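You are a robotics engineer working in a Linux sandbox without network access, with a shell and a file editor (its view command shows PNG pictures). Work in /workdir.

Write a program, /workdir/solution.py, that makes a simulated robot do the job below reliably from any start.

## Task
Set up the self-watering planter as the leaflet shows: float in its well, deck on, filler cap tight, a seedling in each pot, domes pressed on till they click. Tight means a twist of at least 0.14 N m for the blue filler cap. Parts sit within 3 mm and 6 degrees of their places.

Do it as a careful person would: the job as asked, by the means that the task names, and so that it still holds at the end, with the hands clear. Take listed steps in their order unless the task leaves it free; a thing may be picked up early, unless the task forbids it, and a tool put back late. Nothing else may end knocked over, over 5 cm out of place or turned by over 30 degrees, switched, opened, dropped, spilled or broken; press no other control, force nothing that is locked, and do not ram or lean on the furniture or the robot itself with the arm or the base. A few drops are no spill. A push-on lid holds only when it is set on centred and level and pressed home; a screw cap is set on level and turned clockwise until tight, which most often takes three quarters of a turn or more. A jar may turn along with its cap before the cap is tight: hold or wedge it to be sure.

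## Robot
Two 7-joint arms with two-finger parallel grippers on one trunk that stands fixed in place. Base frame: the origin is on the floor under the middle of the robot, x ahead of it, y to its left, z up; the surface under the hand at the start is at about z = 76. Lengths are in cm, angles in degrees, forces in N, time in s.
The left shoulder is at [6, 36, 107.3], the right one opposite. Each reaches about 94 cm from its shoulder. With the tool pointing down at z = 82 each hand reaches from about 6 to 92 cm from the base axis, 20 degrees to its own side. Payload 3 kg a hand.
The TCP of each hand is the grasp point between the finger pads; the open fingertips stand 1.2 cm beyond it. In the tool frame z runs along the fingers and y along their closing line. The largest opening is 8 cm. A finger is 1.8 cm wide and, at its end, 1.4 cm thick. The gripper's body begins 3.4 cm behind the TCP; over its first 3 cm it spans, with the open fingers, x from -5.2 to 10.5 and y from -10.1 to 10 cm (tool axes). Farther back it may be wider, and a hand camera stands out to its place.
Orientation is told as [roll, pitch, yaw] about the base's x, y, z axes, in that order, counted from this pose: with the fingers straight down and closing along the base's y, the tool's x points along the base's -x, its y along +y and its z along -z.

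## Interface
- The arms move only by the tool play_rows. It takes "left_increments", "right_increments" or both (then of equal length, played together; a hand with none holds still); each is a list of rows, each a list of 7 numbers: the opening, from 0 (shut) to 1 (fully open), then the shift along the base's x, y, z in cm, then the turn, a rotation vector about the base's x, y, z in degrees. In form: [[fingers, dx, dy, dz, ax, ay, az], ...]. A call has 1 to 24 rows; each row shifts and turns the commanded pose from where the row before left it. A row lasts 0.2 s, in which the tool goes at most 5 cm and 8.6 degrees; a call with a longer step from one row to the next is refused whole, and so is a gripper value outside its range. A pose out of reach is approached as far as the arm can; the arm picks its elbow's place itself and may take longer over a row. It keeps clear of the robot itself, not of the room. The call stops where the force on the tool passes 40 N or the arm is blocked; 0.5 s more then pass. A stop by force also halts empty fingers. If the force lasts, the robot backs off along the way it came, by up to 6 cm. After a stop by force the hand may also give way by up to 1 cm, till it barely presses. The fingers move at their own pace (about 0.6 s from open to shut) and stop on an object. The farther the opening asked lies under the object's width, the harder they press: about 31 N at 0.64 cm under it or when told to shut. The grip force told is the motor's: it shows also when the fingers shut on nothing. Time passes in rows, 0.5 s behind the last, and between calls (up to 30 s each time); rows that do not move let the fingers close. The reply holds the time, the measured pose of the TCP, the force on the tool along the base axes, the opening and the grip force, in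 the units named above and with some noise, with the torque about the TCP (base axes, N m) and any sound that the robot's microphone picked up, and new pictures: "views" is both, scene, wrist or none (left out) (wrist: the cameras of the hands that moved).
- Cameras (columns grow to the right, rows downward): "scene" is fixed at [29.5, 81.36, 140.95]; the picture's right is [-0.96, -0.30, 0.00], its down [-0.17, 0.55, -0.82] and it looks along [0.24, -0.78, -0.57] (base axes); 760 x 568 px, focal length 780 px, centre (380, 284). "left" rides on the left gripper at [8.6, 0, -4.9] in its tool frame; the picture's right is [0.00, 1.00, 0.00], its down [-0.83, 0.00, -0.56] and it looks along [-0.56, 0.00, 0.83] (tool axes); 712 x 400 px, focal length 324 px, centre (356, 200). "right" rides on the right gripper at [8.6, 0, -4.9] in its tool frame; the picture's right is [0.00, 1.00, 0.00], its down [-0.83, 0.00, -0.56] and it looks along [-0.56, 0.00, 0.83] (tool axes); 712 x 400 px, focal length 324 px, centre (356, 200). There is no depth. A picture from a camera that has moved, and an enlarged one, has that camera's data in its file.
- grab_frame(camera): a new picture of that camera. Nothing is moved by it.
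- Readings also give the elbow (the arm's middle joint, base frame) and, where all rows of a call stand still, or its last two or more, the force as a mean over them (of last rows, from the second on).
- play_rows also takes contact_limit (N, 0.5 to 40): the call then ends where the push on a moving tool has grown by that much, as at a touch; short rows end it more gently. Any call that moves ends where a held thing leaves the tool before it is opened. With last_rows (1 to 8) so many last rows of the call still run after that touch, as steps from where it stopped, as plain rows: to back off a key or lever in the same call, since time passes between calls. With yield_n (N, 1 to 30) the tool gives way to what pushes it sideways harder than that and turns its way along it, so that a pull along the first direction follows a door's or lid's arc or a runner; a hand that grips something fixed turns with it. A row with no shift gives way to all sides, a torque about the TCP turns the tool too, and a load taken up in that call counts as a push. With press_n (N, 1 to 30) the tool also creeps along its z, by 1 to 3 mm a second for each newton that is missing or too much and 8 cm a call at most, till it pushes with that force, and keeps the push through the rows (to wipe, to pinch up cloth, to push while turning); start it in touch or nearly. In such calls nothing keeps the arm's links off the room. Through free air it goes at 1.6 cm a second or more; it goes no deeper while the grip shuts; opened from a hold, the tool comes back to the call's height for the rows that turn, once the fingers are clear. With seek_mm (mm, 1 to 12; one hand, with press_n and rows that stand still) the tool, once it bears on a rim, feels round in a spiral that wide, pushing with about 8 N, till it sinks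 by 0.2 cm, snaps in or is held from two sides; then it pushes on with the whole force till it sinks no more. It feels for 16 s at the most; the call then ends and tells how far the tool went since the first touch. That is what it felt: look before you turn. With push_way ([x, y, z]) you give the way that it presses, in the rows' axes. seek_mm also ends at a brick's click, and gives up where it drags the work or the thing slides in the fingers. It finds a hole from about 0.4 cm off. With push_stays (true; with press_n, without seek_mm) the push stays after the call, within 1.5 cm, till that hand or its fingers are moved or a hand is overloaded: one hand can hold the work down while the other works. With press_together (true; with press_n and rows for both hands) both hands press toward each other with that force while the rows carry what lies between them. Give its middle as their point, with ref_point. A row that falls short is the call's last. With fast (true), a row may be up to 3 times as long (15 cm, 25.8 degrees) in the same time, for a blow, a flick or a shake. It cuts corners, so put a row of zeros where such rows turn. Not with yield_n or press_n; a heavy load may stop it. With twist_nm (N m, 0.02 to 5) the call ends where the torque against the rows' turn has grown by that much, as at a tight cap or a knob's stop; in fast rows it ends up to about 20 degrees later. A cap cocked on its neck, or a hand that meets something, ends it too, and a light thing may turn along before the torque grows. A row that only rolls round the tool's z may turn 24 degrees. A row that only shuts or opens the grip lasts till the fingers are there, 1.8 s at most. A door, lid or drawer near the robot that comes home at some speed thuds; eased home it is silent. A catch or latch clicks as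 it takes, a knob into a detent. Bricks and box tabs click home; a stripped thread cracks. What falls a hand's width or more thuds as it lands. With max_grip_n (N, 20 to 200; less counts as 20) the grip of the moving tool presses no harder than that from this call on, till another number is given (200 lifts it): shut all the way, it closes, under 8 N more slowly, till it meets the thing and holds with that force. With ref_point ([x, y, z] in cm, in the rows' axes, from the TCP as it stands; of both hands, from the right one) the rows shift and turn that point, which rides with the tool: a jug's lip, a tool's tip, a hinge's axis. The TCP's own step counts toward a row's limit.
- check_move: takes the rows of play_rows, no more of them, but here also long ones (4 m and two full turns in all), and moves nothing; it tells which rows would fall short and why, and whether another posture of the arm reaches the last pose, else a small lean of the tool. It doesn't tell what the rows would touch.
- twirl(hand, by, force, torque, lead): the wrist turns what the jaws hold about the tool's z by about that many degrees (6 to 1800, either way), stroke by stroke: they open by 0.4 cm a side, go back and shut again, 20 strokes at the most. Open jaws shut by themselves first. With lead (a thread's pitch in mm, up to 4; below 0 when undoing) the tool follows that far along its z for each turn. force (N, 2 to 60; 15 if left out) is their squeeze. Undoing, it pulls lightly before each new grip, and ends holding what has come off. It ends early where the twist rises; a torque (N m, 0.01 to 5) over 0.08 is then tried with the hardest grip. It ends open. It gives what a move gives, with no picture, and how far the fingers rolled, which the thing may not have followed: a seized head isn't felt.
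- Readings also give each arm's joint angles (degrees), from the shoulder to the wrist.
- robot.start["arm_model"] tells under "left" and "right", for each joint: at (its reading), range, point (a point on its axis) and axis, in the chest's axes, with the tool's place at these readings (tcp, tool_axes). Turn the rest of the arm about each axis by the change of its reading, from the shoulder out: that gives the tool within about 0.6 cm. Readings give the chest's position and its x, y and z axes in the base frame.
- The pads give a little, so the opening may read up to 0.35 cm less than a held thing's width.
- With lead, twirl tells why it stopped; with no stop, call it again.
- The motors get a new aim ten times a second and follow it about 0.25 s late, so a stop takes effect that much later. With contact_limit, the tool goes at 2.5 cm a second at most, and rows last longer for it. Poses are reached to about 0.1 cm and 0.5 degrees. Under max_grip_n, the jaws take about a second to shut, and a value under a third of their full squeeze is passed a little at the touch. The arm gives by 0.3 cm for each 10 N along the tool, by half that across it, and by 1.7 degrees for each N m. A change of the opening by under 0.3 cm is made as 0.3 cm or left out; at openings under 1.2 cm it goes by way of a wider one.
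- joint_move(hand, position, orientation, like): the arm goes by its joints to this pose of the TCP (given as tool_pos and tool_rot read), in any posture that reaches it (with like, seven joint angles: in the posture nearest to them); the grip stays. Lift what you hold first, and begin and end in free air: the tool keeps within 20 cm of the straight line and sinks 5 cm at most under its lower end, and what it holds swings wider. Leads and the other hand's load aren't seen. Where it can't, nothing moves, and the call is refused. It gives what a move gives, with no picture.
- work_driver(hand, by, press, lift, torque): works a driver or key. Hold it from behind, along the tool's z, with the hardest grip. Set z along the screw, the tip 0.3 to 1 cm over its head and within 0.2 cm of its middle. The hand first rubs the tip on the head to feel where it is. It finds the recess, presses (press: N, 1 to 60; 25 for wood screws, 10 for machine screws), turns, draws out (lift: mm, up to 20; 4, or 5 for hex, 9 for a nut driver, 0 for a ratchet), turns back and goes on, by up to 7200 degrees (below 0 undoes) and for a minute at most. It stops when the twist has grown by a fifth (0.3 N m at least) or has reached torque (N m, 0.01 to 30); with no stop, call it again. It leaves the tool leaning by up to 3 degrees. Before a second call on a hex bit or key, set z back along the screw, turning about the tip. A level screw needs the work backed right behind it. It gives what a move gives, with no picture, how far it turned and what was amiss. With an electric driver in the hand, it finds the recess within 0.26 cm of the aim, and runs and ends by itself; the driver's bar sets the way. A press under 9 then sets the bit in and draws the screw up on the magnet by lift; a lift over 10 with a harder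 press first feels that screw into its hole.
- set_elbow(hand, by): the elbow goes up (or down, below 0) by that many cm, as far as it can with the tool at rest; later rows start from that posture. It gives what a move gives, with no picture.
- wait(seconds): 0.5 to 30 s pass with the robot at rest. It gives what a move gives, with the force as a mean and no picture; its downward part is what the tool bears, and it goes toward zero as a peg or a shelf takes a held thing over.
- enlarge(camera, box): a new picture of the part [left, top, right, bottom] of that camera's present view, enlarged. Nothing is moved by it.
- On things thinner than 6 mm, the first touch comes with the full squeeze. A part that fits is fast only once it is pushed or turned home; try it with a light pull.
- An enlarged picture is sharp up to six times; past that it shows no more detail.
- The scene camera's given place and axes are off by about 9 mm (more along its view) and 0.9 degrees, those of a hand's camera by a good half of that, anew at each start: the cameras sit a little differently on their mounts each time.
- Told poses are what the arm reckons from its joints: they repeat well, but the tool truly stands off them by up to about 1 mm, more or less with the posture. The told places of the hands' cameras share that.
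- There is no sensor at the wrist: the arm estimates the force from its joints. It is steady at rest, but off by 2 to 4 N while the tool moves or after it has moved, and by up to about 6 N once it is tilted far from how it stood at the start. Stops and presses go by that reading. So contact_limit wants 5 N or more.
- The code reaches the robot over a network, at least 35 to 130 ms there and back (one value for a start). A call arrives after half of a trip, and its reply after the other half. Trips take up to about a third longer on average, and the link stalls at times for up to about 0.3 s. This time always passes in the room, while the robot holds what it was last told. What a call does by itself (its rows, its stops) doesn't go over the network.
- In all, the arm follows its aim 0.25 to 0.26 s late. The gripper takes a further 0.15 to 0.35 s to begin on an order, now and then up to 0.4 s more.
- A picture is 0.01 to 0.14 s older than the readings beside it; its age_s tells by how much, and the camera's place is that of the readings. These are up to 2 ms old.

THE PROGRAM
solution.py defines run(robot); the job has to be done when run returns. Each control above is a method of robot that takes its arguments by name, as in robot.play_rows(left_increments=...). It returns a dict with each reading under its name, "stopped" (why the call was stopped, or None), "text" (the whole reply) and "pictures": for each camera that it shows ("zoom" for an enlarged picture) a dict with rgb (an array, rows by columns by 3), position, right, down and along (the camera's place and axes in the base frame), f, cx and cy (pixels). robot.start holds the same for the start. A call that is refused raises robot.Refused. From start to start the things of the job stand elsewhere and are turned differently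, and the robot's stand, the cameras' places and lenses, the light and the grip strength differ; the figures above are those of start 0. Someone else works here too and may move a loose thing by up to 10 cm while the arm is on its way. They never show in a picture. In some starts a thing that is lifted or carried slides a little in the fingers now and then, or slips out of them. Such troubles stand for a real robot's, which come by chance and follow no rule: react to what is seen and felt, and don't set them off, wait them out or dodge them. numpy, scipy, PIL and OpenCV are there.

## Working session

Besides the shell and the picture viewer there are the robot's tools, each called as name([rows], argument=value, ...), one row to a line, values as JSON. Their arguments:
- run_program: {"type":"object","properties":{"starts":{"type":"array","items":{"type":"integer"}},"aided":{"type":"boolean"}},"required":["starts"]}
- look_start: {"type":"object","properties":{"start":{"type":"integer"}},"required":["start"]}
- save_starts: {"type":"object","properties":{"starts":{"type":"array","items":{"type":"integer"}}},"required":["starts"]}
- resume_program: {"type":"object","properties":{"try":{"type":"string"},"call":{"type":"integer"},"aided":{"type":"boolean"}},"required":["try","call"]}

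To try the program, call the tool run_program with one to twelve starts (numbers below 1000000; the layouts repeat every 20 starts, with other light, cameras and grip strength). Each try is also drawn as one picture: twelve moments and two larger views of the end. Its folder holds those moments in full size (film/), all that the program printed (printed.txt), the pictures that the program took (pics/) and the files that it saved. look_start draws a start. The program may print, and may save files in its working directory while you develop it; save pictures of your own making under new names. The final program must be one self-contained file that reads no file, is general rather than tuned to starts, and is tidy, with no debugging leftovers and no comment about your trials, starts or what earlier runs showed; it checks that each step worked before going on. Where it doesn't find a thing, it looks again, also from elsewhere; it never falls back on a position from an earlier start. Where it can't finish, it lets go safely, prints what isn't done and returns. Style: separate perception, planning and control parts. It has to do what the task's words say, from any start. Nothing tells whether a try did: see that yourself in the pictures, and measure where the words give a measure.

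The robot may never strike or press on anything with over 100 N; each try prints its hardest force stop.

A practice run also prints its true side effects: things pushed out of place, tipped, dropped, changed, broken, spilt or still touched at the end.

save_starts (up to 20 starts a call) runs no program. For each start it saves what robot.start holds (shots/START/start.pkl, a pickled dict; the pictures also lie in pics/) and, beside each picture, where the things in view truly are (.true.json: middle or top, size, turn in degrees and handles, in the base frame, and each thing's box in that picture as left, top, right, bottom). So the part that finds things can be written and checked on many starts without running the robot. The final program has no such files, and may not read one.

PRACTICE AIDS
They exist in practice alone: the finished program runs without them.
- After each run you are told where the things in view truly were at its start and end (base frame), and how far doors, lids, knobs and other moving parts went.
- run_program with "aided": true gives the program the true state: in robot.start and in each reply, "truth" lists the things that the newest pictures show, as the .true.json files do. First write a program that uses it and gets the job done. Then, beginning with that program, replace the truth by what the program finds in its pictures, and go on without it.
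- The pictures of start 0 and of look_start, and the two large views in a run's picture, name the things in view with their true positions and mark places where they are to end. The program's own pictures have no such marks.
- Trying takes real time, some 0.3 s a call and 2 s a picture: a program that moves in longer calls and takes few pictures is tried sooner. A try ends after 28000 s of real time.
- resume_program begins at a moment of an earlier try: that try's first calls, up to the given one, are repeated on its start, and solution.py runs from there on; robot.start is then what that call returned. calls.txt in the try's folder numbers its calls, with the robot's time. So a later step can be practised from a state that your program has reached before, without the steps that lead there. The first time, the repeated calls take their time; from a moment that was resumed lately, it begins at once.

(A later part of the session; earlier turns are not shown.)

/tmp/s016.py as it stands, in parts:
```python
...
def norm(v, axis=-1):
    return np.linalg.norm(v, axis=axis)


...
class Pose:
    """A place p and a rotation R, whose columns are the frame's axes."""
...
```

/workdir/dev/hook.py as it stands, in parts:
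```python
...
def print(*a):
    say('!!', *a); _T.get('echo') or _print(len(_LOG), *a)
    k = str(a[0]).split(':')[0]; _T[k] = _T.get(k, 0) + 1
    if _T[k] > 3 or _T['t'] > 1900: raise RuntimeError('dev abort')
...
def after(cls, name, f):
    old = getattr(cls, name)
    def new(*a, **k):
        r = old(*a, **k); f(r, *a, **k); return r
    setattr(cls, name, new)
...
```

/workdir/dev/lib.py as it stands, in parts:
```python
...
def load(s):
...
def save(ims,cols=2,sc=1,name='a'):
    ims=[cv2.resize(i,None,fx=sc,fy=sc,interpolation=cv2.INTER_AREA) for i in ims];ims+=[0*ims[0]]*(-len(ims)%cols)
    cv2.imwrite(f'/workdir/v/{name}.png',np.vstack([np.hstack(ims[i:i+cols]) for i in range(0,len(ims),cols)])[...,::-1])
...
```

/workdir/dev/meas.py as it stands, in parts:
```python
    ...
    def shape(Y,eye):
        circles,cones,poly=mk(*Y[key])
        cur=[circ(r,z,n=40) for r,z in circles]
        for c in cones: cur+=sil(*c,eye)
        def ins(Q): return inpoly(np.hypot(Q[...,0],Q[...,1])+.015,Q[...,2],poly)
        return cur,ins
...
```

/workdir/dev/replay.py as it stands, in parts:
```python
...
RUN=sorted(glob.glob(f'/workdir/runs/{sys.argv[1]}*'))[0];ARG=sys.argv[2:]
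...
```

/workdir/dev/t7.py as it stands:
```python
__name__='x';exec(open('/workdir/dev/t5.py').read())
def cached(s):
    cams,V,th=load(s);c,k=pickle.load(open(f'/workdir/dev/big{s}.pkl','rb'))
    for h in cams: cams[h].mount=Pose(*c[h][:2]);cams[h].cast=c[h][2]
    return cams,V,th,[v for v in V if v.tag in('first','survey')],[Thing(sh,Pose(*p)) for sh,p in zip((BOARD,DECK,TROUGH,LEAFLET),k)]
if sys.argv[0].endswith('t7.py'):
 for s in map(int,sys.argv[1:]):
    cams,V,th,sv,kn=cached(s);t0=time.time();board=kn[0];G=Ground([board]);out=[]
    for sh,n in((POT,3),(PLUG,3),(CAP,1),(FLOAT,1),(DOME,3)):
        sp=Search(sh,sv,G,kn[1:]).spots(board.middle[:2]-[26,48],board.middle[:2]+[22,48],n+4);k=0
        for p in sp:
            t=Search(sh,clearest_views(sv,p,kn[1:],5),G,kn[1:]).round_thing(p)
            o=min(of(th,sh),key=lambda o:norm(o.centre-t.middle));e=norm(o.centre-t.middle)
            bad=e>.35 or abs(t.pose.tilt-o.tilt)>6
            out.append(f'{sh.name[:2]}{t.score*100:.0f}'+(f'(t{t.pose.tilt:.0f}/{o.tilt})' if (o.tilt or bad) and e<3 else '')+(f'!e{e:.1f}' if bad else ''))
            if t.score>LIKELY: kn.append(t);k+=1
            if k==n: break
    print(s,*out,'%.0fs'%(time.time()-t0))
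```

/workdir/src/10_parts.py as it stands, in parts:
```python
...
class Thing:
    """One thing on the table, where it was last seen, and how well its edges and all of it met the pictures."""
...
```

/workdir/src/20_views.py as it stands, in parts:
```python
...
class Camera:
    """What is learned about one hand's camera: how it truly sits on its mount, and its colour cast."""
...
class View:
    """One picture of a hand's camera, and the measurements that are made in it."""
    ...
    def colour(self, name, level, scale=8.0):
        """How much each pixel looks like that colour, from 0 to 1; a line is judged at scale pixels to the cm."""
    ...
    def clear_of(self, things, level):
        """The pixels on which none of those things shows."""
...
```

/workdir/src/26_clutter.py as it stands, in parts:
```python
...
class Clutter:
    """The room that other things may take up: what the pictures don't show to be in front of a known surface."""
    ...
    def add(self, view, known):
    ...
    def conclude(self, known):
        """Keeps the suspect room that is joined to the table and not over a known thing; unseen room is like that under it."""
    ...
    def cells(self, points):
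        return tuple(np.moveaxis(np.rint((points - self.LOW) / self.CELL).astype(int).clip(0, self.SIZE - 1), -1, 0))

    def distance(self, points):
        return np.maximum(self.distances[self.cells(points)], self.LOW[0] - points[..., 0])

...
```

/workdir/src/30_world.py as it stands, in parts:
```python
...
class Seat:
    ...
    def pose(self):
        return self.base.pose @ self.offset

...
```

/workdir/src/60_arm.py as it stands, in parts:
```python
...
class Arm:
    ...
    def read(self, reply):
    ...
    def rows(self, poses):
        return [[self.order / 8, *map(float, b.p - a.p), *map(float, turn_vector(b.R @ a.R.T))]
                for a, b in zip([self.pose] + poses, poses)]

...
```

View /workdir/v/a.png

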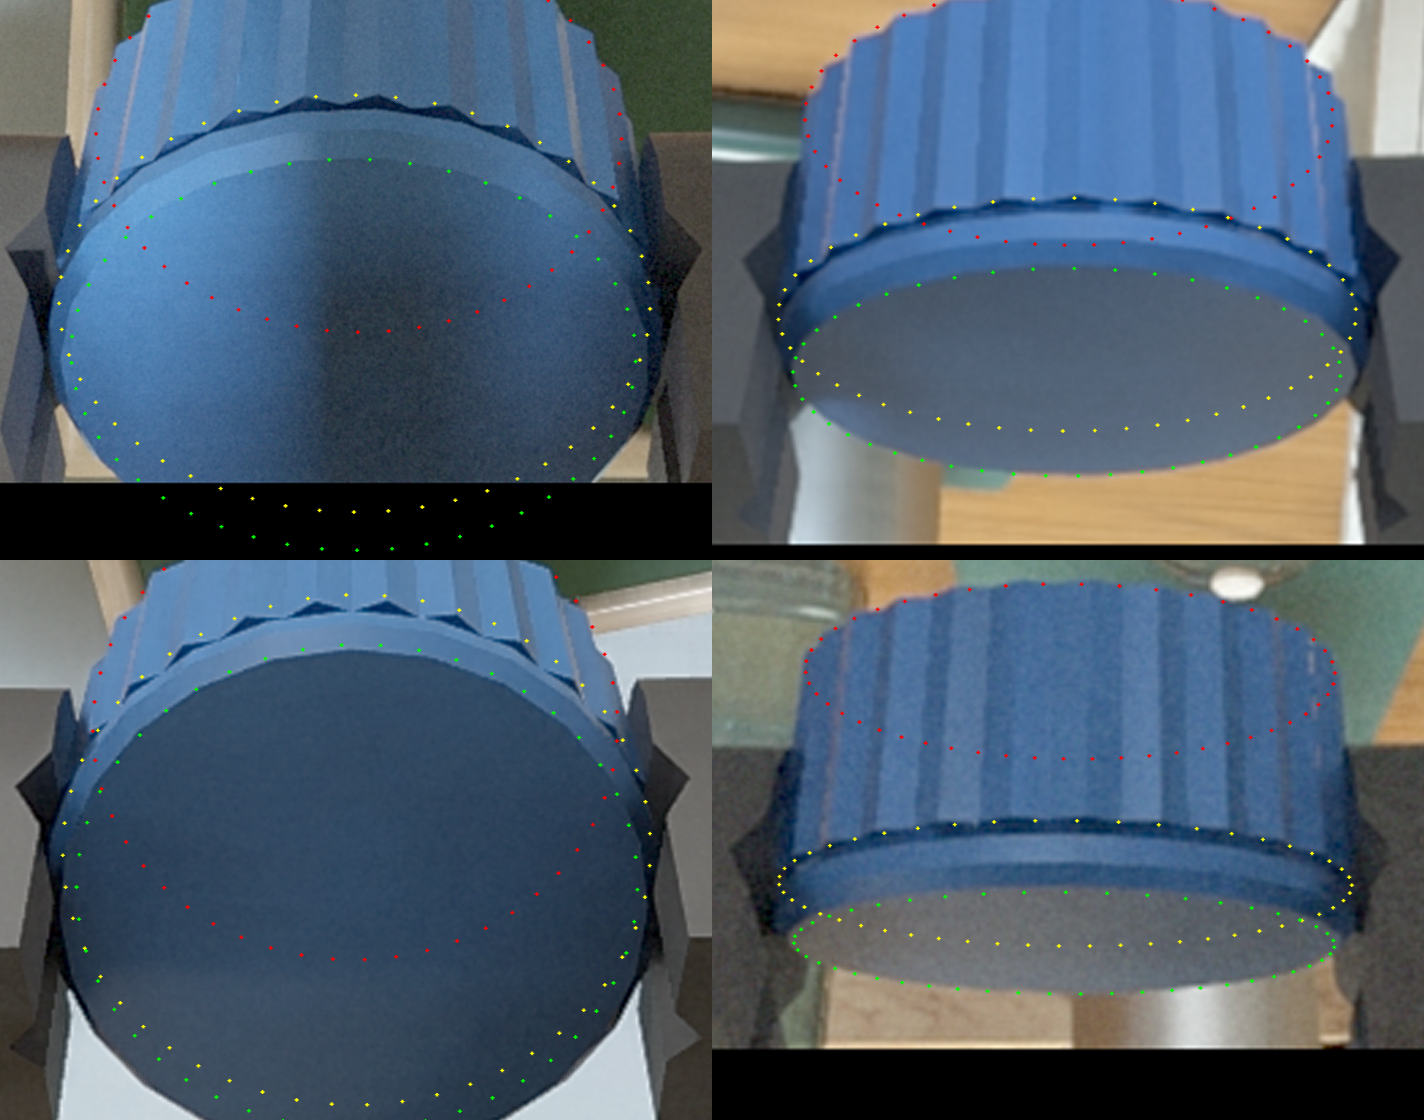

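```bash
cd /workdir && cat dev/t21.py | head -50; cat dev/t10.py; cat dev/mkworld.py; python - <<'E'
import pickle,numpy as np
s,log=pickle.load(open('runs/019_start14/log.pkl','rb'))
T={}
for n,k,r in log[:80]:
    if isinstance(r,dict):
        for t in r.get('truth') or []: T.setdefault(t['name'],t)
for t in T.values(): print(t)
for i in range(502,507): print(log[i][0],log[i][2].get('right_tool_pos'),log[i][2].get('right_tool_rot'),log[i][2].get('right_joint angles'),log[i][2].get('right_ft_torque'))
E
```

```text
"true clearance of planned picks"
import re
__name__='x';exec(open('/workdir/dev/t10.py').read().split("if sys.argv[0].endswith('t10")[0])
def cyl(p,c,r,z0,z1):
    d=np.c_[np.hypot(p[:,0]-c[0],p[:,1]-c[1])-r,np.maximum(z0-p[:,2],p[:,2]-z1)];return norm(d.clip(0))+d.max(1).clip(max=0)
def true(p,b):
    p=p-[b[0],b[1],0]
    return dict(bottle=np.minimum(cyl(p,(25.5,-21),4.1,76,91),cyl(p,(25.5,-21),2,76,95.5)),base=box_distance(p,(20.6,-14,76),(40,-2,78.3)),head=box_distance(p,(22.5,-11,111.5),(36,-5,117.5)),tube=cyl(p,(26.5,-8),.5,95,112),
      pot=cyl(p,(.5,-46.5),4.5,76,85),handle=norm(p[:,None]-np.linspace([.5,-41,82.2],[.5,-33.2,83.7],12)).min(1)-.8,mill=np.minimum(box_distance(p,(15.8,-52.3,76),(32.5,-37.7,77.6)),cyl(p,(24,-45),6.5,76,108)))
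def clear(arm,p,op,b):
    pts=np.vstack([p.to_world(x) for x,_ in hand_points(op)]);q=arm.kinematics.solve(p.p[None],p.R[None])[0];J=arm.kinematics.forward(q)[2]
    links=np.stack([J[:,6],*(J[:,5]+s_*(J[:,3]-J[:,5]) for s_ in (0,.2,.4,.6))],1)[0]
    return min([(v.min(),k) for k,v in true(pts,b).items()]+[(v.min()-6,k+'W') for k,v in true(links,b).items()])
for s in map(int,sys.argv[1:]):
    W=perceived(s);r=FakeRobot(s);arms=[Arm(r,h) for h in HANDS];P=Planner(W);b=W.one(BOARD).middle;tr=W.one(TROUGH);out=[]
    if not W.stands_firm(tr): tr.pose=P.firm_places(tr)[0]
    W.fitted=[tr]
    for sh,n in((FLOAT,1),(DECK,1),(CAP,1),(POT,3),(PLUG,3),(DOME,3)):
      for i in range(n):
        goal=W.seats(sh)[i].pose;t=W.loose(sh)[0]
        if sh in (FLOAT,CAP,DOME,DECK):
          pl=[p for t in W.loose(sh) for a in arms for p in P.transfers(a,t,[goal])]
          if pl:
            p=min(pl,key=lambda p:p.cost);t=p.thing;g=t.pose@p.grip;c=min(clear(p.arm,g.along(-d),GRIPS[sh].opening,b) for d in (0,4,9))
            if c[0]<2 or re.search("l[3-9][0-9]>",desc(pl)): out.append(f'{sh.name[:2]} {desc(pl)} {c[1]} {c[0]:.1f}')
          else: out.append(sh.name+'NONE%.0f'%t.pose.tilt)
        t.pose=goal;W.fitted.append(t)
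    print(s,*out,sep=' | ',flush=True)
"planner offline on perceived layouts"
__name__='x';exec(open('/workdir/dev/t7.py').read().split("if sys.argv")[0])
class FakeRobot:
    def __init__(s,st): s.start=pickle.load(open(f'/workdir/shots/{st}/start.pkl','rb'))
def perceived(s):
    if os.path.exists(f'/workdir/dev/w{s}.pkl'):
        th,seen,bare=pickle.load(open(f'/workdir/dev/w{s}.pkl','rb'));W=World();W.things=[Thing(globals()[n],Pose(p,R)) for n,p,R in th]
        W.clutter.seen,W.clutter.bare=seen,bare;W.clutter.conclude(W.things);return W
    cams,V,th,sv,kn=cached(s);f=f'/workdir/dev/small{s}.pkl';shs=(POT,PLUG,CAP,FLOAT,DOME)
    if not os.path.exists(f):
        G=Ground(kn[:1]);out=[]
        for t in th:
            if t.shape.round:
                z=[v for v in V if v.aim is not None and v.tag not in('cal','survey','first') and norm(np.array(v.aim)-t.centre)<.3]
                r=Search(t.shape,z,G,kn[1:]).round_thing(t.centre);out.append((shs.index(t.shape),r.pose.p,r.pose.R))
        pickle.dump(out,open(f,'wb'))
    W=World();W.things=kn+[Thing(shs[i],Pose(p,R)) for i,p,R in pickle.load(open(f,'rb'))]
    for v in sv: W.clutter.add(v,W.things)
    W.clutter.conclude(W.things);return W
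def desc(pl):
    if not pl: return 'NONE'
    p=min(pl,key=lambda p:p.cost);c=[p.arm.kinematics.coordinates(t.p,t.R) for t in(p.thing.pose@p.grip,p.goal@p.grip)]
    return f"{p.arm.hand[0]}{p.cost:.0f}[y{c[0][6]:.0f} l{norm(c[0][3:6]):.0f}>y{c[1][6]:.0f} l{norm(c[1][3:6]):.0f}]"
if sys.argv[0].endswith('t10.py'):
 for s in map(int,sys.argv[1:]):
    W=perceived(s);r=FakeRobot(s);arms=[Arm(r,h) for h in HANDS];P=Planner(W);t0=time.time();out=[]
    tr=W.one(TROUGH)
    if not W.stands_firm(tr):
        g=P.firm_places(tr)[:1];out.append('TR %.1f %.0f '%g[0].off(tr.pose)+desc([p for a in arms for p in P.transfers(a,tr,g)]));tr.pose=g[0]
    W.fitted=[tr];W.level=tr.pose.p[2]
    for sh,n in((FLOAT,1),(DECK,1),(CAP,1),(POT,3),(PLUG,3),(DOME,3)):
      for i in range(n):
        seat=W.seats(sh)[i];goal=seat.pose
        pl=[p for t in W.loose(sh) for a in arms for p in P.transfers(a,t,[goal])]
        if pl: p=min(pl,key=lambda p:p.cost);t=p.thing;d=desc(pl)
        else: t=W.loose(sh)[0];d='NONE'
        if sh.round and (not pl or t.pose.tilt>45):
            d+=' up:'+desc([p for a in arms for p in P.transfers(a,t,P.rests(t))])
            if 'up:NONE' in d: d+=' lie:'+desc([p for a in arms for p in P.transfers(a,t,P.rests(t,True))])
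        out.append(sh.name[:2]+(f'({t.pose.tilt:.0f})' if t.pose.tilt>5 else '')+' '+d);t.pose=goal;W.fitted.append(t)
    print(s,*out,'%.0fs'%(time.time()-t0),sep=' | ',flush=True)
"store the world after the survey of a run"
import sys,copyreg
for run in sys.argv[1:]:
    g={'__name__':'x'};sys.argv=['x',run,'quiet','73'];exec(open('/workdir/dev/replay.py').read(),g)
    W=g['STATE']['job'].world;names={id(v):k for k,v in g.items() if k.isupper()}
    g['pickle'].dump(([(names[id(t.shape)],t.pose.p,t.pose.R) for t in W.things],W.clutter.seen,W.clutter.bare),open('/workdir/dev/w%s.pkl'%run.split('start')[1],'wb'))
    print(run,[(t.name[:2],round(t.score,2)) for t in W.things])
{'name': 'white planter trough', 'centre': [45.4, -5.7, 79.9], 'size': [27.0, 7.4, 5.8], 'yaw': 119.0, 'tilt': 6, 'foot_top_z': [76.0, 83.8]}
{'name': 'cork float', 'centre': [64.2, -24.4, 79.9], 'size': [1.7, 1.7, 5.6], 'yaw': 86.0, 'tilt': 0, 'foot_top_z': [77.1, 82.7]}
{'name': 'green planter deck', 'centre': [62.3, -5.0, 79.3], 'size': [25.8, 6.2, 2.1], 'yaw': -90.0, 'tilt': 0, 'foot_top_z': [78.3, 80.4]}
{'name': 'small clay pot', 'centre': [50.0, 28.7, 78.0], 'size': [4.7, 4.5, 4.0], 'yaw': -4.0, 'tilt': 79, 'foot_top_z': [74.5, 81.5]}
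{'name': 'basil seedling plug', 'centre': [41.0, 15.5, 77.6], 'size': [3.3, 3.3, 6.6], 'yaw': 90.0, 'tilt': 84, 'foot_top_z': [75.2, 79.9]}
{'name': 'clear dome', 'centre': [46.6, -26.0, 79.4], 'size': [4.8, 4.5, 4.7], 'yaw': -33.0, 'tilt': 0, 'foot_top_z': [77.1, 81.8]}
{'name': 'blue filler cap', 'centre': [56.6, -24.2, 77.8], 'size': [3.3, 3.3, 1.5], 'yaw': -71.0, 'tilt': 0, 'foot_top_z': [77.1, 78.6]}
{'name': 'soda stand head', 'centre': [83.0, -13.0, 114.5], 'handles': [[77.1, -13.0, 114.7]], 'moves': 'slides', 'axis': [0.0, 0.0, -1.0], 'now': 0.0, 'shut_open': [0.0, 15.0]}
{'name': 'soda siphon stand gas button', 'centre': [83.0, -13.0, 117.0], 'handles': [[83.0, -13.0, 117.4]], 'moves': 'slides', 'axis': [0.0, 0.0, -1.0], 'now': -0.0, 'shut_open': [0.0, 0.6]}
{'name': 'coffee pot', 'centre': [57.0, -46.3, 80.5], 'size': [17.9, 8.5, 9.0], 'yaw': 90.0, 'tilt': 0, 'foot_top_z': [76.0, 85.0], 'handles': [[57.0, -41.0, 83.4]]}
{'name': 'lighter trigger', 'centre': [51.5, 60.6, 78.8], 'handles': [[51.5, 60.6, 79.1]], 'moves': 'slides', 'axis': [0.0, 0.0, -1.0], 'now': -0.0, 'shut_open': [0.0, 0.3]}
{'name': 'candle snuffer', 'centre': [57.7, 56.3, 78.2], 'size': [20.6, 3.1, 4.5], 'yaw': -92.0, 'tilt': 0, 'foot_top_z': [76.0, 80.5]}
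{'name': 'planter leaflet', 'centre': [76.4, 15.6, 89.3], 'size': [42.0, 19.3, 26.5], 'yaw': -90.0, 'tilt': 0, 'foot_top_z': [76.0, 102.5]}
{'name': 'potting work board', 'centre': [56.5, -5.0, 77.1], 'size': [60.0, 20.0, 2.3], 'yaw': -90.0, 'tilt': 0, 'foot_top_z': [76.0, 78.3]}
{'name': 'candle lighter', 'centre': [51.3, 59.1, 77.2], 'size': [20.0, 2.8, 2.4], 'yaw': -100.0, 'tilt': 0, 'foot_top_z': [76.0, 78.4]}
{'name': 'table candle', 'centre': [71.0, 53.0, 80.2], 'size': [8.0, 8.0, 8.5], 'yaw': 90.0, 'tilt': 0, 'foot_top_z': [76.0, 84.5]}
{'name': 'coffee mill', 'centre': [80.3, -49.0, 87.8], 'size': [15.0, 16.5, 23.5], 'yaw': -90.0, 'tilt': 0, 'foot_top_z': [76.0, 99.5]}
{'name': 'soda bottle', 'centre': [82.0, -26.0, 85.7], 'size': [8.0, 7.8, 19.5], 'yaw': 90.0, 'tilt': 0, 'foot_top_z': [76.0, 95.5]}
{'name': 'coffee mill crank', 'centre': [79.0, -58.3, 86.1], 'handles': [[79.0, -60.7, 83.3]], 'moves': 'turns', 'axis': [0.0, 1.0, 0.0], 'pivot': [79.0, -52.3, 90.3], 'now': 0.0, 'shut_open': [0.0, 360.0]}
play_rows [51.3, -14.6, 93.08] [-0.3, 0.0, 4.9] [-55.5, 29.1, 81.4, 133.9, -39.8, 49.1, 48.5] [0.06, 0.04, 0.11]
play_rows [51.21, -14.5, 93.81] [-0.3, 0.0, 4.9] [-56.9, 28.7, 83.1, 133.8, -38.9, 49.8, 48.0] [0.01, 0.02, 0.12]
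check_move None None None None
play_rows [70.9, -36.07, 92.07] [-0.6, -9.9, 60.2] [-62.3, 59.5, 73.9, 104.7, -57.9, 59.9, -29.4] [-0.01, 0.0, 0.01]
check_move None None None None
```

```bash
cd /workdir && cat dev/t19.py; cat dev/t7.py | head -30; sed -i "s/sys.argv=\['x',run,'quiet','73'\]/sys.argv=['x',run,'quiet','73']/" dev/mkworld.py; (python dev/mkworld.py 019_start14 019_start2 019_start15 & python dev/mkworld.py 019_start17 019_start4; wait) 2>&1 | tail
```

```text
"cost breakdown of the picks of right-side parts"
__name__='x';exec(open('/workdir/dev/t10.py').read().split("if sys.argv[0].endswith('t10")[0])
ims=[]
for s in map(int,sys.argv[1:]):
    W=perceived(s);r=FakeRobot(s);arms=[Arm(r,h) for h in HANDS];P=Planner(W);C=W.clutter;b=W.one(BOARD).middle;tr=W.one(TROUGH);W.fitted=[tr]
    K=8;D=C.distances;im=np.full(D.shape[:2]+(3,),255,np.uint8)
    for k,c in ((0,(255,210,210)),(4,(255,150,150)),(10,(220,60,60)),(22,(120,0,0))): im[D[:,:,k]<0]=c
    im=np.ascontiguousarray(cv2.resize(im,None,fx=K,fy=K,interpolation=0));px=lambda p:tuple(int(v) for v in (((p[:2]-C.LOW[:2])/1.5+.5)*K)[::-1])
    for t in W.things:
        for p in t.skin[::3]: cv2.circle(im,px(p),1,(0,140,0),-1)
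    for t in W.loose(FLOAT,CAP,DOME):
        g=GRIPS[t.shape];poses=[a@q for q in g.poses for a in spins(t.pose,t.shape)];arm=arms[1];c=P.stances(arm,poses,g.opening);i=c.argmin();p=poses[i]
        if c[i]<12: continue
        gs=[C.distance(p.to_world(pt)).min() for pt,_ in hand_points(g.opening)];q=arm.kinematics.solve(p.p[None],p.R[None])[0];J=arm.kinematics.forward(q)[2]
        links=np.stack([J[:,6],*(J[:,5]+s_*(J[:,3]-J[:,5]) for s_ in (0,.2,.4,.6))],1)[0];co=arm.kinematics.coordinates(p.p,p.R)
        print(s,t.name,(t.middle-b).round(1),'cost %.0f'%c[i],'yaw %.0f'%co[6],co[3:5].round(),'gaps',np.round(gs,1),(C.distance(links)-ARM_RADIUS).round(1),'q4 %.0f'%q[0,3])
        for w in p.to_world(BODY[::6]): cv2.circle(im,px(w),1,(0,0,255),-1)
    im=im[8*K:52*K,15*K:62*K][::-1,::-1].copy();cv2.putText(im,str(s),(4,20),0,.7,(0,0,0),2);ims.append(im)
while len(ims)%3: ims.append(ims[0]*0)
cv2.imwrite('/workdir/v/a.png',np.vstack([np.hstack(ims[i:i+3]) for i in range(0,len(ims),3)])[...,::-1])
__name__='x';exec(open('/workdir/dev/t5.py').read())
def cached(s):
    cams,V,th=load(s);c,k=pickle.load(open(f'/workdir/dev/big{s}.pkl','rb'))
    for h in cams: cams[h].mount=Pose(*c[h][:2]);cams[h].cast=c[h][2]
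    return cams,V,th,[v for v in V if v.tag in('first','survey')],[Thing(sh,Pose(*p)) for sh,p in zip((BOARD,DECK,TROUGH,LEAFLET),k)]
if sys.argv[0].endswith('t7.py'):
 for s in map(int,sys.argv[1:]):
    cams,V,th,sv,kn=cached(s);t0=time.time();board=kn[0];G=Ground([board]);out=[]
    for sh,n in((POT,3),(PLUG,3),(CAP,1),(FLOAT,1),(DOME,3)):
        sp=Search(sh,sv,G,kn[1:]).spots(board.middle[:2]-[26,48],board.middle[:2]+[22,48],n+4);k=0
        for p in sp:
            t=Search(sh,clearest_views(sv,p,kn[1:],5),G,kn[1:]).round_thing(p)
            o=min(of(th,sh),key=lambda o:norm(o.centre-t.middle));e=norm(o.centre-t.middle)
            bad=e>.35 or abs(t.pose.tilt-o.tilt)>6
            out.append(f'{sh.name[:2]}{t.score*100:.0f}'+(f'(t{t.pose.tilt:.0f}/{o.tilt})' if (o.tilt or bad) and e<3 else '')+(f'!e{e:.1f}' if bad else ''))
            if t.score>LIKELY: kn.append(t);k+=1
            if k==n: break
    print(s,*out,'%.0fs'%(time.time()-t0))
019_start17 [('wo', 0.68), ('de', 0.82), ('tr', 0.78), ('le', 0.73), ('po', 0.86), ('po', 0.85), ('po', 0.81), ('se', 0.82), ('se', 0.82), ('se', 0.81), ('fi', 0.83), ('fl', 0.76), ('do', 0.81), ('do', 0.81), ('do', 0.68)]
019_start4 [('wo', 0.69), ('de', 0.67), ('tr', 0.8), ('le', 0.78), ('po', 0.86), ('po', 0.82), ('po', 0.81), ('se', 0.84), ('se', 0.81), ('se', 0.58), ('fi', 0.84), ('fl', 0.73), ('do', 0.85), ('do', 0.82), ('do', 0.82)]
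019_start14 [('wo', 0.68), ('de', 0.72), ('tr', 0.83), ('le', 0.71), ('po', 0.84), ('po', 0.83), ('po', 0.81), ('se', 0.77), ('se', 0.75), ('se', 0.66), ('fi', 0.83), ('fl', 0.79), ('do', 0.84), ('do', 0.83), ('do', 0.82)]
019_start2 [('wo', 0.69), ('de', 0.58), ('tr', 0.8), ('le', 0.71), ('po', 0.85), ('po', 0.8), ('po', 0.78), ('se', 0.8), ('se', 0.78), ('se', 0.78), ('fi', 0.75), ('fl', 0.77), ('do', 0.84), ('do', 0.84), ('do', 0.82)]
019_start15 [('wo', 0.68), ('de', 0.57), ('tr', 0.71), ('le', 0.71), ('po', 0.84), ('po', 0.83), ('po', 0.83), ('se', 0.79), ('se', 0.76), ('se', 0.59), ('fi', 0.83), ('fl', 0.69), ('do', 0.84), ('do', 0.83), ('do', 0.76)]
```

```bash
cd /workdir && python dev/t19.py 14 2 17 4 15 1
```

```text
14 dome [ 14.9 -29.8   1.9] cost 25 yaw -105 [10. -3.] gaps [4.5 4.5 1.5] [ 1.3  3.7  9.7 14.3 21.2] q4 102
2 dome [15.5 -7.7  1.9] cost 30 yaw 210 [ 15. -26.] gaps [1.5 1.5 0. ] [ 3.1  9.5 10.8  9.4 12.3] q4 55
2 dome [ 12.5 -19.2   1.9] cost 16 yaw -15 [ -5. -19.] gaps [4.7 6.2 1.5] [ 2.2  9.6  9.4 12.  17.8] q4 73
17 float [17.  -2.7  2.3] cost 40 yaw 60 [ 26. -15.] gaps [1.5 2.6 0. ] [ 0.4  8.5 13.6 15.3 16.9] q4 96
4 filler cap [ 10.5 -20.2   1. ] cost 17 yaw -0 [ -0. -25.] gaps [7.5 6.5 2.1] [ 3.1  6.5 12.5 18.4 25. ] q4 110
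4 dome [ 14.2 -12.6   1.8] cost 27 yaw 165 [ -8. -29.] gaps [3.  4.2 0. ] [ 2.5  7.6 13.5 18.6 23.9] q4 93
4 dome [ 14.4 -30.5   1.8] cost 22 yaw 150 [-25. -43.] gaps [3.4 4.2 1.5] [ 3.6  6.5 10.  15.7 22.9] q4 99
15 filler cap [ 13.7 -13.5   0.2] cost 43 yaw 165 [ -5. -19.] gaps [3. 3. 0.] [-0.6 11.3 10.2 13.  17.4] q4 86
15 float [ 15.  -19.2   2.3] cost 14 yaw 30 [ 15. -26.] gaps [2.6 3.  1.5] [ 2.7  7.2  7.  11.9 17.9] q4 95
1 float [15.4 -4.1  2.4] cost 43 yaw 60 [ 26. -15.] gaps [3.4 2.6 0. ] [-2.6  5.  13.3 18.5 21.7] q4 108
1 dome [ 13.6 -23.5   1.8] cost 15 yaw 45 [ 14. -14.] gaps [4.5 4.7 2.1] [ 2.5  6.4  7.9 12.1 18.6] q4 114
```

View /workdir/v/a.png

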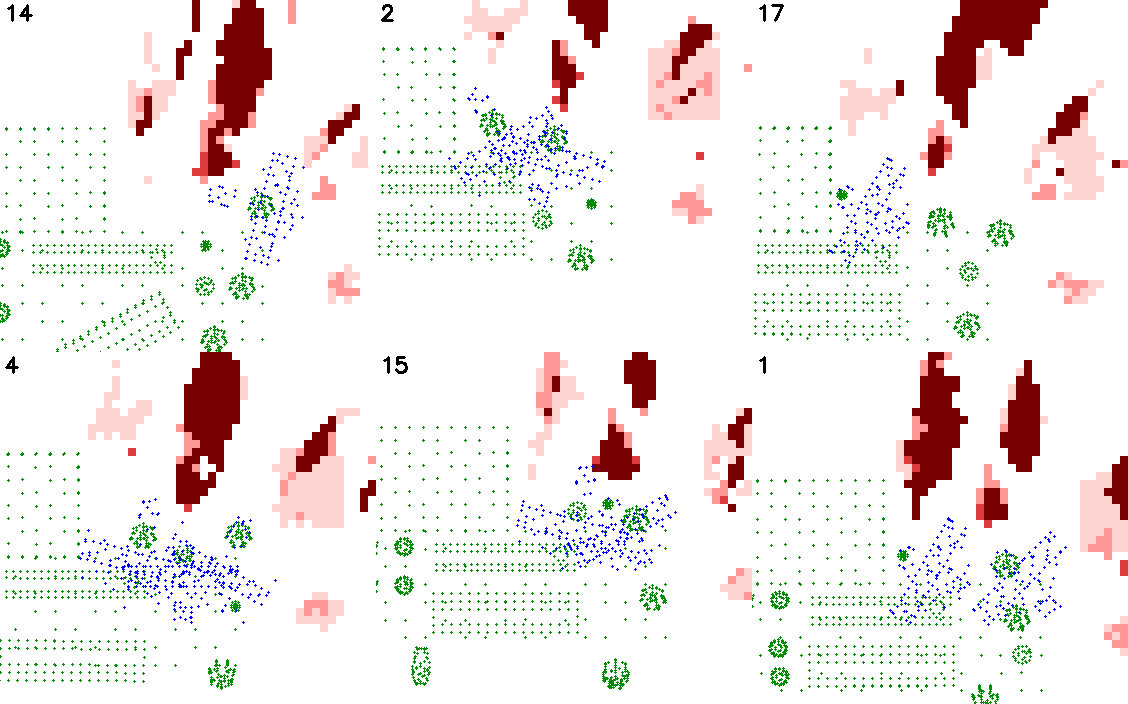

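```bash
cd /workdir && cat > dev/getsurvey.py <<'E'
"getsurvey.py RUN : saves the survey's pictures and the found things"
import sys,pickle
src=open('/workdir/dev/replay.py').read()
sys.argv=[sys.argv[0],sys.argv[1],'quiet']
a,b=src.split("_T['echo']=True")
exec(a)
VS=[]
after(Clutter,'add',lambda r,s,v,k:VS.append(v))
def done(r,s,known):
    names={id(v):k for k,v in globals().items() if k.isupper()}
    out=[dict(pic=dict(rgb=cv2.imencode('.png',v.rgb)[1],position=v.told.p,right=v.told.R[:,0],down=v.told.R[:,1],along=v.told.R[:,2],f=v.f,cx=v.centre[0]+.5,cy=v.centre[1]+.5),tool=(v.tool.p,v.tool.R),opening=2*norm(v.fingers[0].pose.p-v.tool.p),mount=(v.camera.mount.p,v.camera.mount.R),cast=v.camera.cast) for v in VS]
    pickle.dump((out,[(names[id(t.shape)],t.pose.p,t.pose.R) for t in known]),open('/workdir/dev/sv%s.pkl'%RUN.split('start')[1],'wb'));raise End
after(Clutter,'conclude',done)
exec("_T['echo']=True"+b)
E
ls runs/018*/log.pkl; echo 019_start14 019_start2 019_start17 019_start4 019_start15 019_start1 019_start16 018_start9 018_start10 018_start11 018_start12 | xargs -P2 -n1 timeout 280 python dev/getsurvey.py 2>&1 | tail; ls dev/sv*.pkl
cat > dev/svlib.py <<'E'
exec(open('/workdir/dev/lib.py').read())
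def survey(s):
    out,th=pickle.load(open(f'/workdir/dev/sv{s}.pkl','rb'));V=[]
    for h in out:
        c=Camera();c.mount=Pose(*h['mount']);c.cast=h['cast']
        V.append(View(c,{**h['pic'],'rgb':cv2.imdecode(h['pic']['rgb'],-1)},Pose(*h['tool']),h['opening']))
    return V,[Thing(globals()[n],Pose(p,R)) for n,p,R in th]
E
cat > dev/t26.py <<'E'
exec(open('/workdir/dev/svlib.py').read())
V,known=survey(sys.argv[1]);ims=[]
for i in (1,10,12,13,14,15,16,17):
    view=V[i];large=[t for t in known if not t.shape.round]
    backdrop = np.maximum.reduce([view.colour(name, 1) for name in ("pale", "green")]) * ~view.clear_of(large, 1)
    bare = cv2.erode(np.uint8(backdrop + view.colour("wood", 1) > 0.4), np.ones((5, 5), np.uint8))
    im=view.rgb.copy();cs=cv2.findContours(cv2.resize(bare,(712,400),interpolation=0),cv2.RETR_LIST,1)[0];cv2.drawContours(im,cs,-1,(0,255,0),1);ims.append(im)
save(ims,2,.9)
E
python dev/t26.py 14
```

```text
runs/018_start1/log.pkl
runs/018_start10/log.pkl
runs/018_start11/log.pkl
runs/018_start12/log.pkl
runs/018_start16/log.pkl
runs/018_start9/log.pkl
dev/sv1.pkl
dev/sv10.pkl
dev/sv11.pkl
dev/sv12.pkl
dev/sv14.pkl
dev/sv15.pkl
dev/sv16.pkl
dev/sv17.pkl
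dev/sv2.pkl
dev/sv4.pkl
dev/sv9.pkl
```

View /workdir/v/a.png

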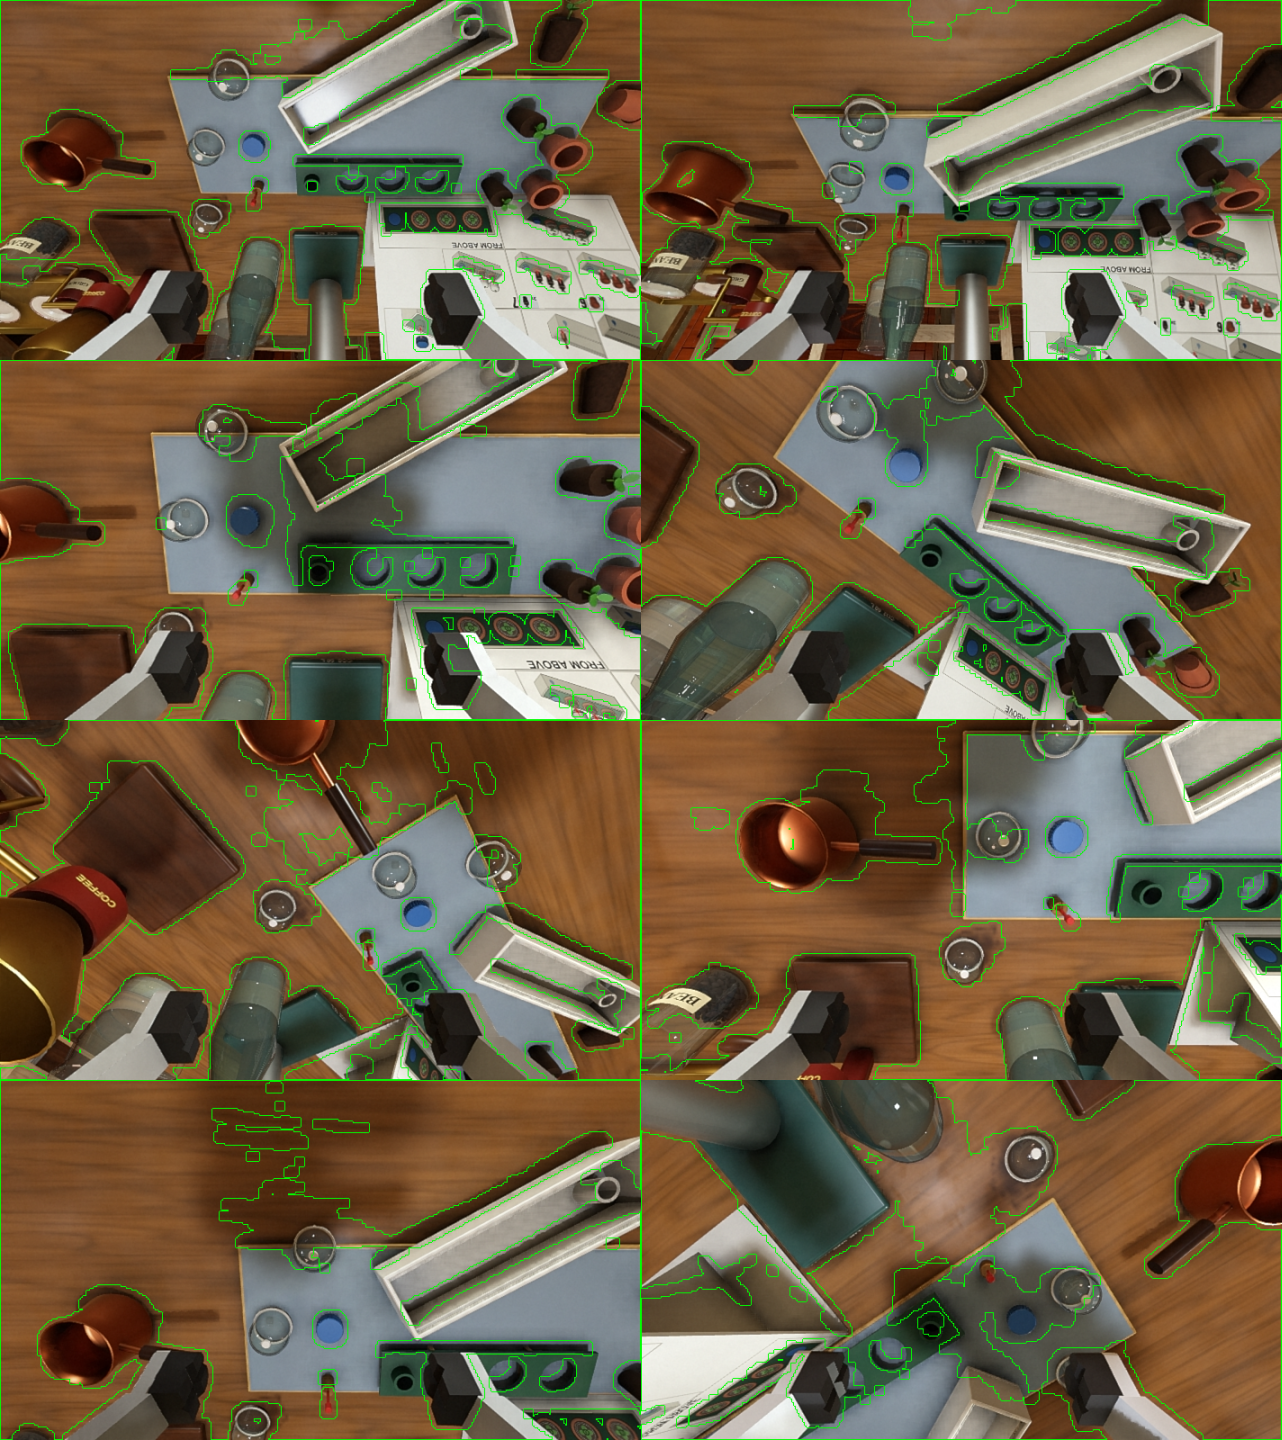

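```bash
cd /workdir && cat > dev/t27.py <<'E'
exec(open('/workdir/dev/svlib.py').read())
PT=dict(hop=(22,-41,97.5),hopc=(22.5,-44,96),body=(22.5,-44,90),base=(18,-40,77),handle=(.5,-34,83.5),pot=(.5,-46,82),bottle=(24,-21,86),neck=(25.5,-21,94),head=(24,-8,114),col=(34,-8,95),sbase=(22,-8,77))
for s in sys.argv[1:]:
    V,known=survey(s);b=known[0].middle*[1,1,0];C=Clutter();idx=[np.ravel_multi_index(C.cells(b+p),C.SIZE) for p in PT.values()];rows=[]
    for v in V:
        s0,b0=C.seen[idx].copy(),C.bare[idx].copy();C.add(v,known);rows.append(C.seen[idx]-s0+C.bare[idx]-b0)
    C.conclude(known);print('start',s)
    for k,r,p in zip(PT,np.array(rows).T,PT.values()): print('  %-7s'%k,''.join('.oX'[int(a)] for a in r),'%.1f'%C.distance(b+p))
E
python dev/t27.py 14 17 2 1
```

```text
start 14
  hop     ..............o... 0.0
  hopc    .................. 2.1
  body    ..............o... 1.5
  base    ooX.......oooooo.. 1.5
  handle  .o........o.o.oo.o 0.0
  pot     .o........o....Xoo 1.5
  bottle  .o........o..oo..o -2.7
  neck    .o........o....... -1.5
  head    .................. 1.5
  col     .................. -1.5
  sbase   oooo.o....o.ooo..o 0.0
start 17
  hop     ..............o... 1.5
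  hopc    .................. 0.0
  body    ..o...........o... 0.0
  base    ooo.......ooo.oo.. 0.0
  handle  .o........o.o.oo.o 0.0
  pot     .o........o....ooo -0.6
  bottle  .o........o..ooo.o -1.9
  neck    .o........o....... -1.5
  head    .................. 0.0
  col     .................. 3.0
  sbase   oooo.o....ooooo..o 0.0
start 2
  hop     ..............o... 1.5
  hopc    .................. 1.5
  body    ..o...........o... 1.5
  base    ooo.......oo..oo.. -3.0
  handle  oo........o.o.oo.o 0.0
  pot     .o........o....ooo -0.6
  bottle  .o........o..ooo.o -2.7
  neck    ..........o....... -1.9
  head    .................. 6.2
  col     .................. 0.0
  sbase   o..o.X.....oooo..o 1.5
start 1
  hop     ..............o... 1.5
  hopc    .................. -0.6
  body    .o............o... -0.6
  base    .oo.......oo..oo.. -2.7
  handle  .o........o.o.oooo 0.0
  pot     .o........o....Xoo 1.5
  bottle  oo........o..ooo.o -1.9
  neck    .o........o....... -1.5
  head    .................. 0.0
  col     .................. -3.2
  sbase   oooo.o....ooooo..o 0.0
```

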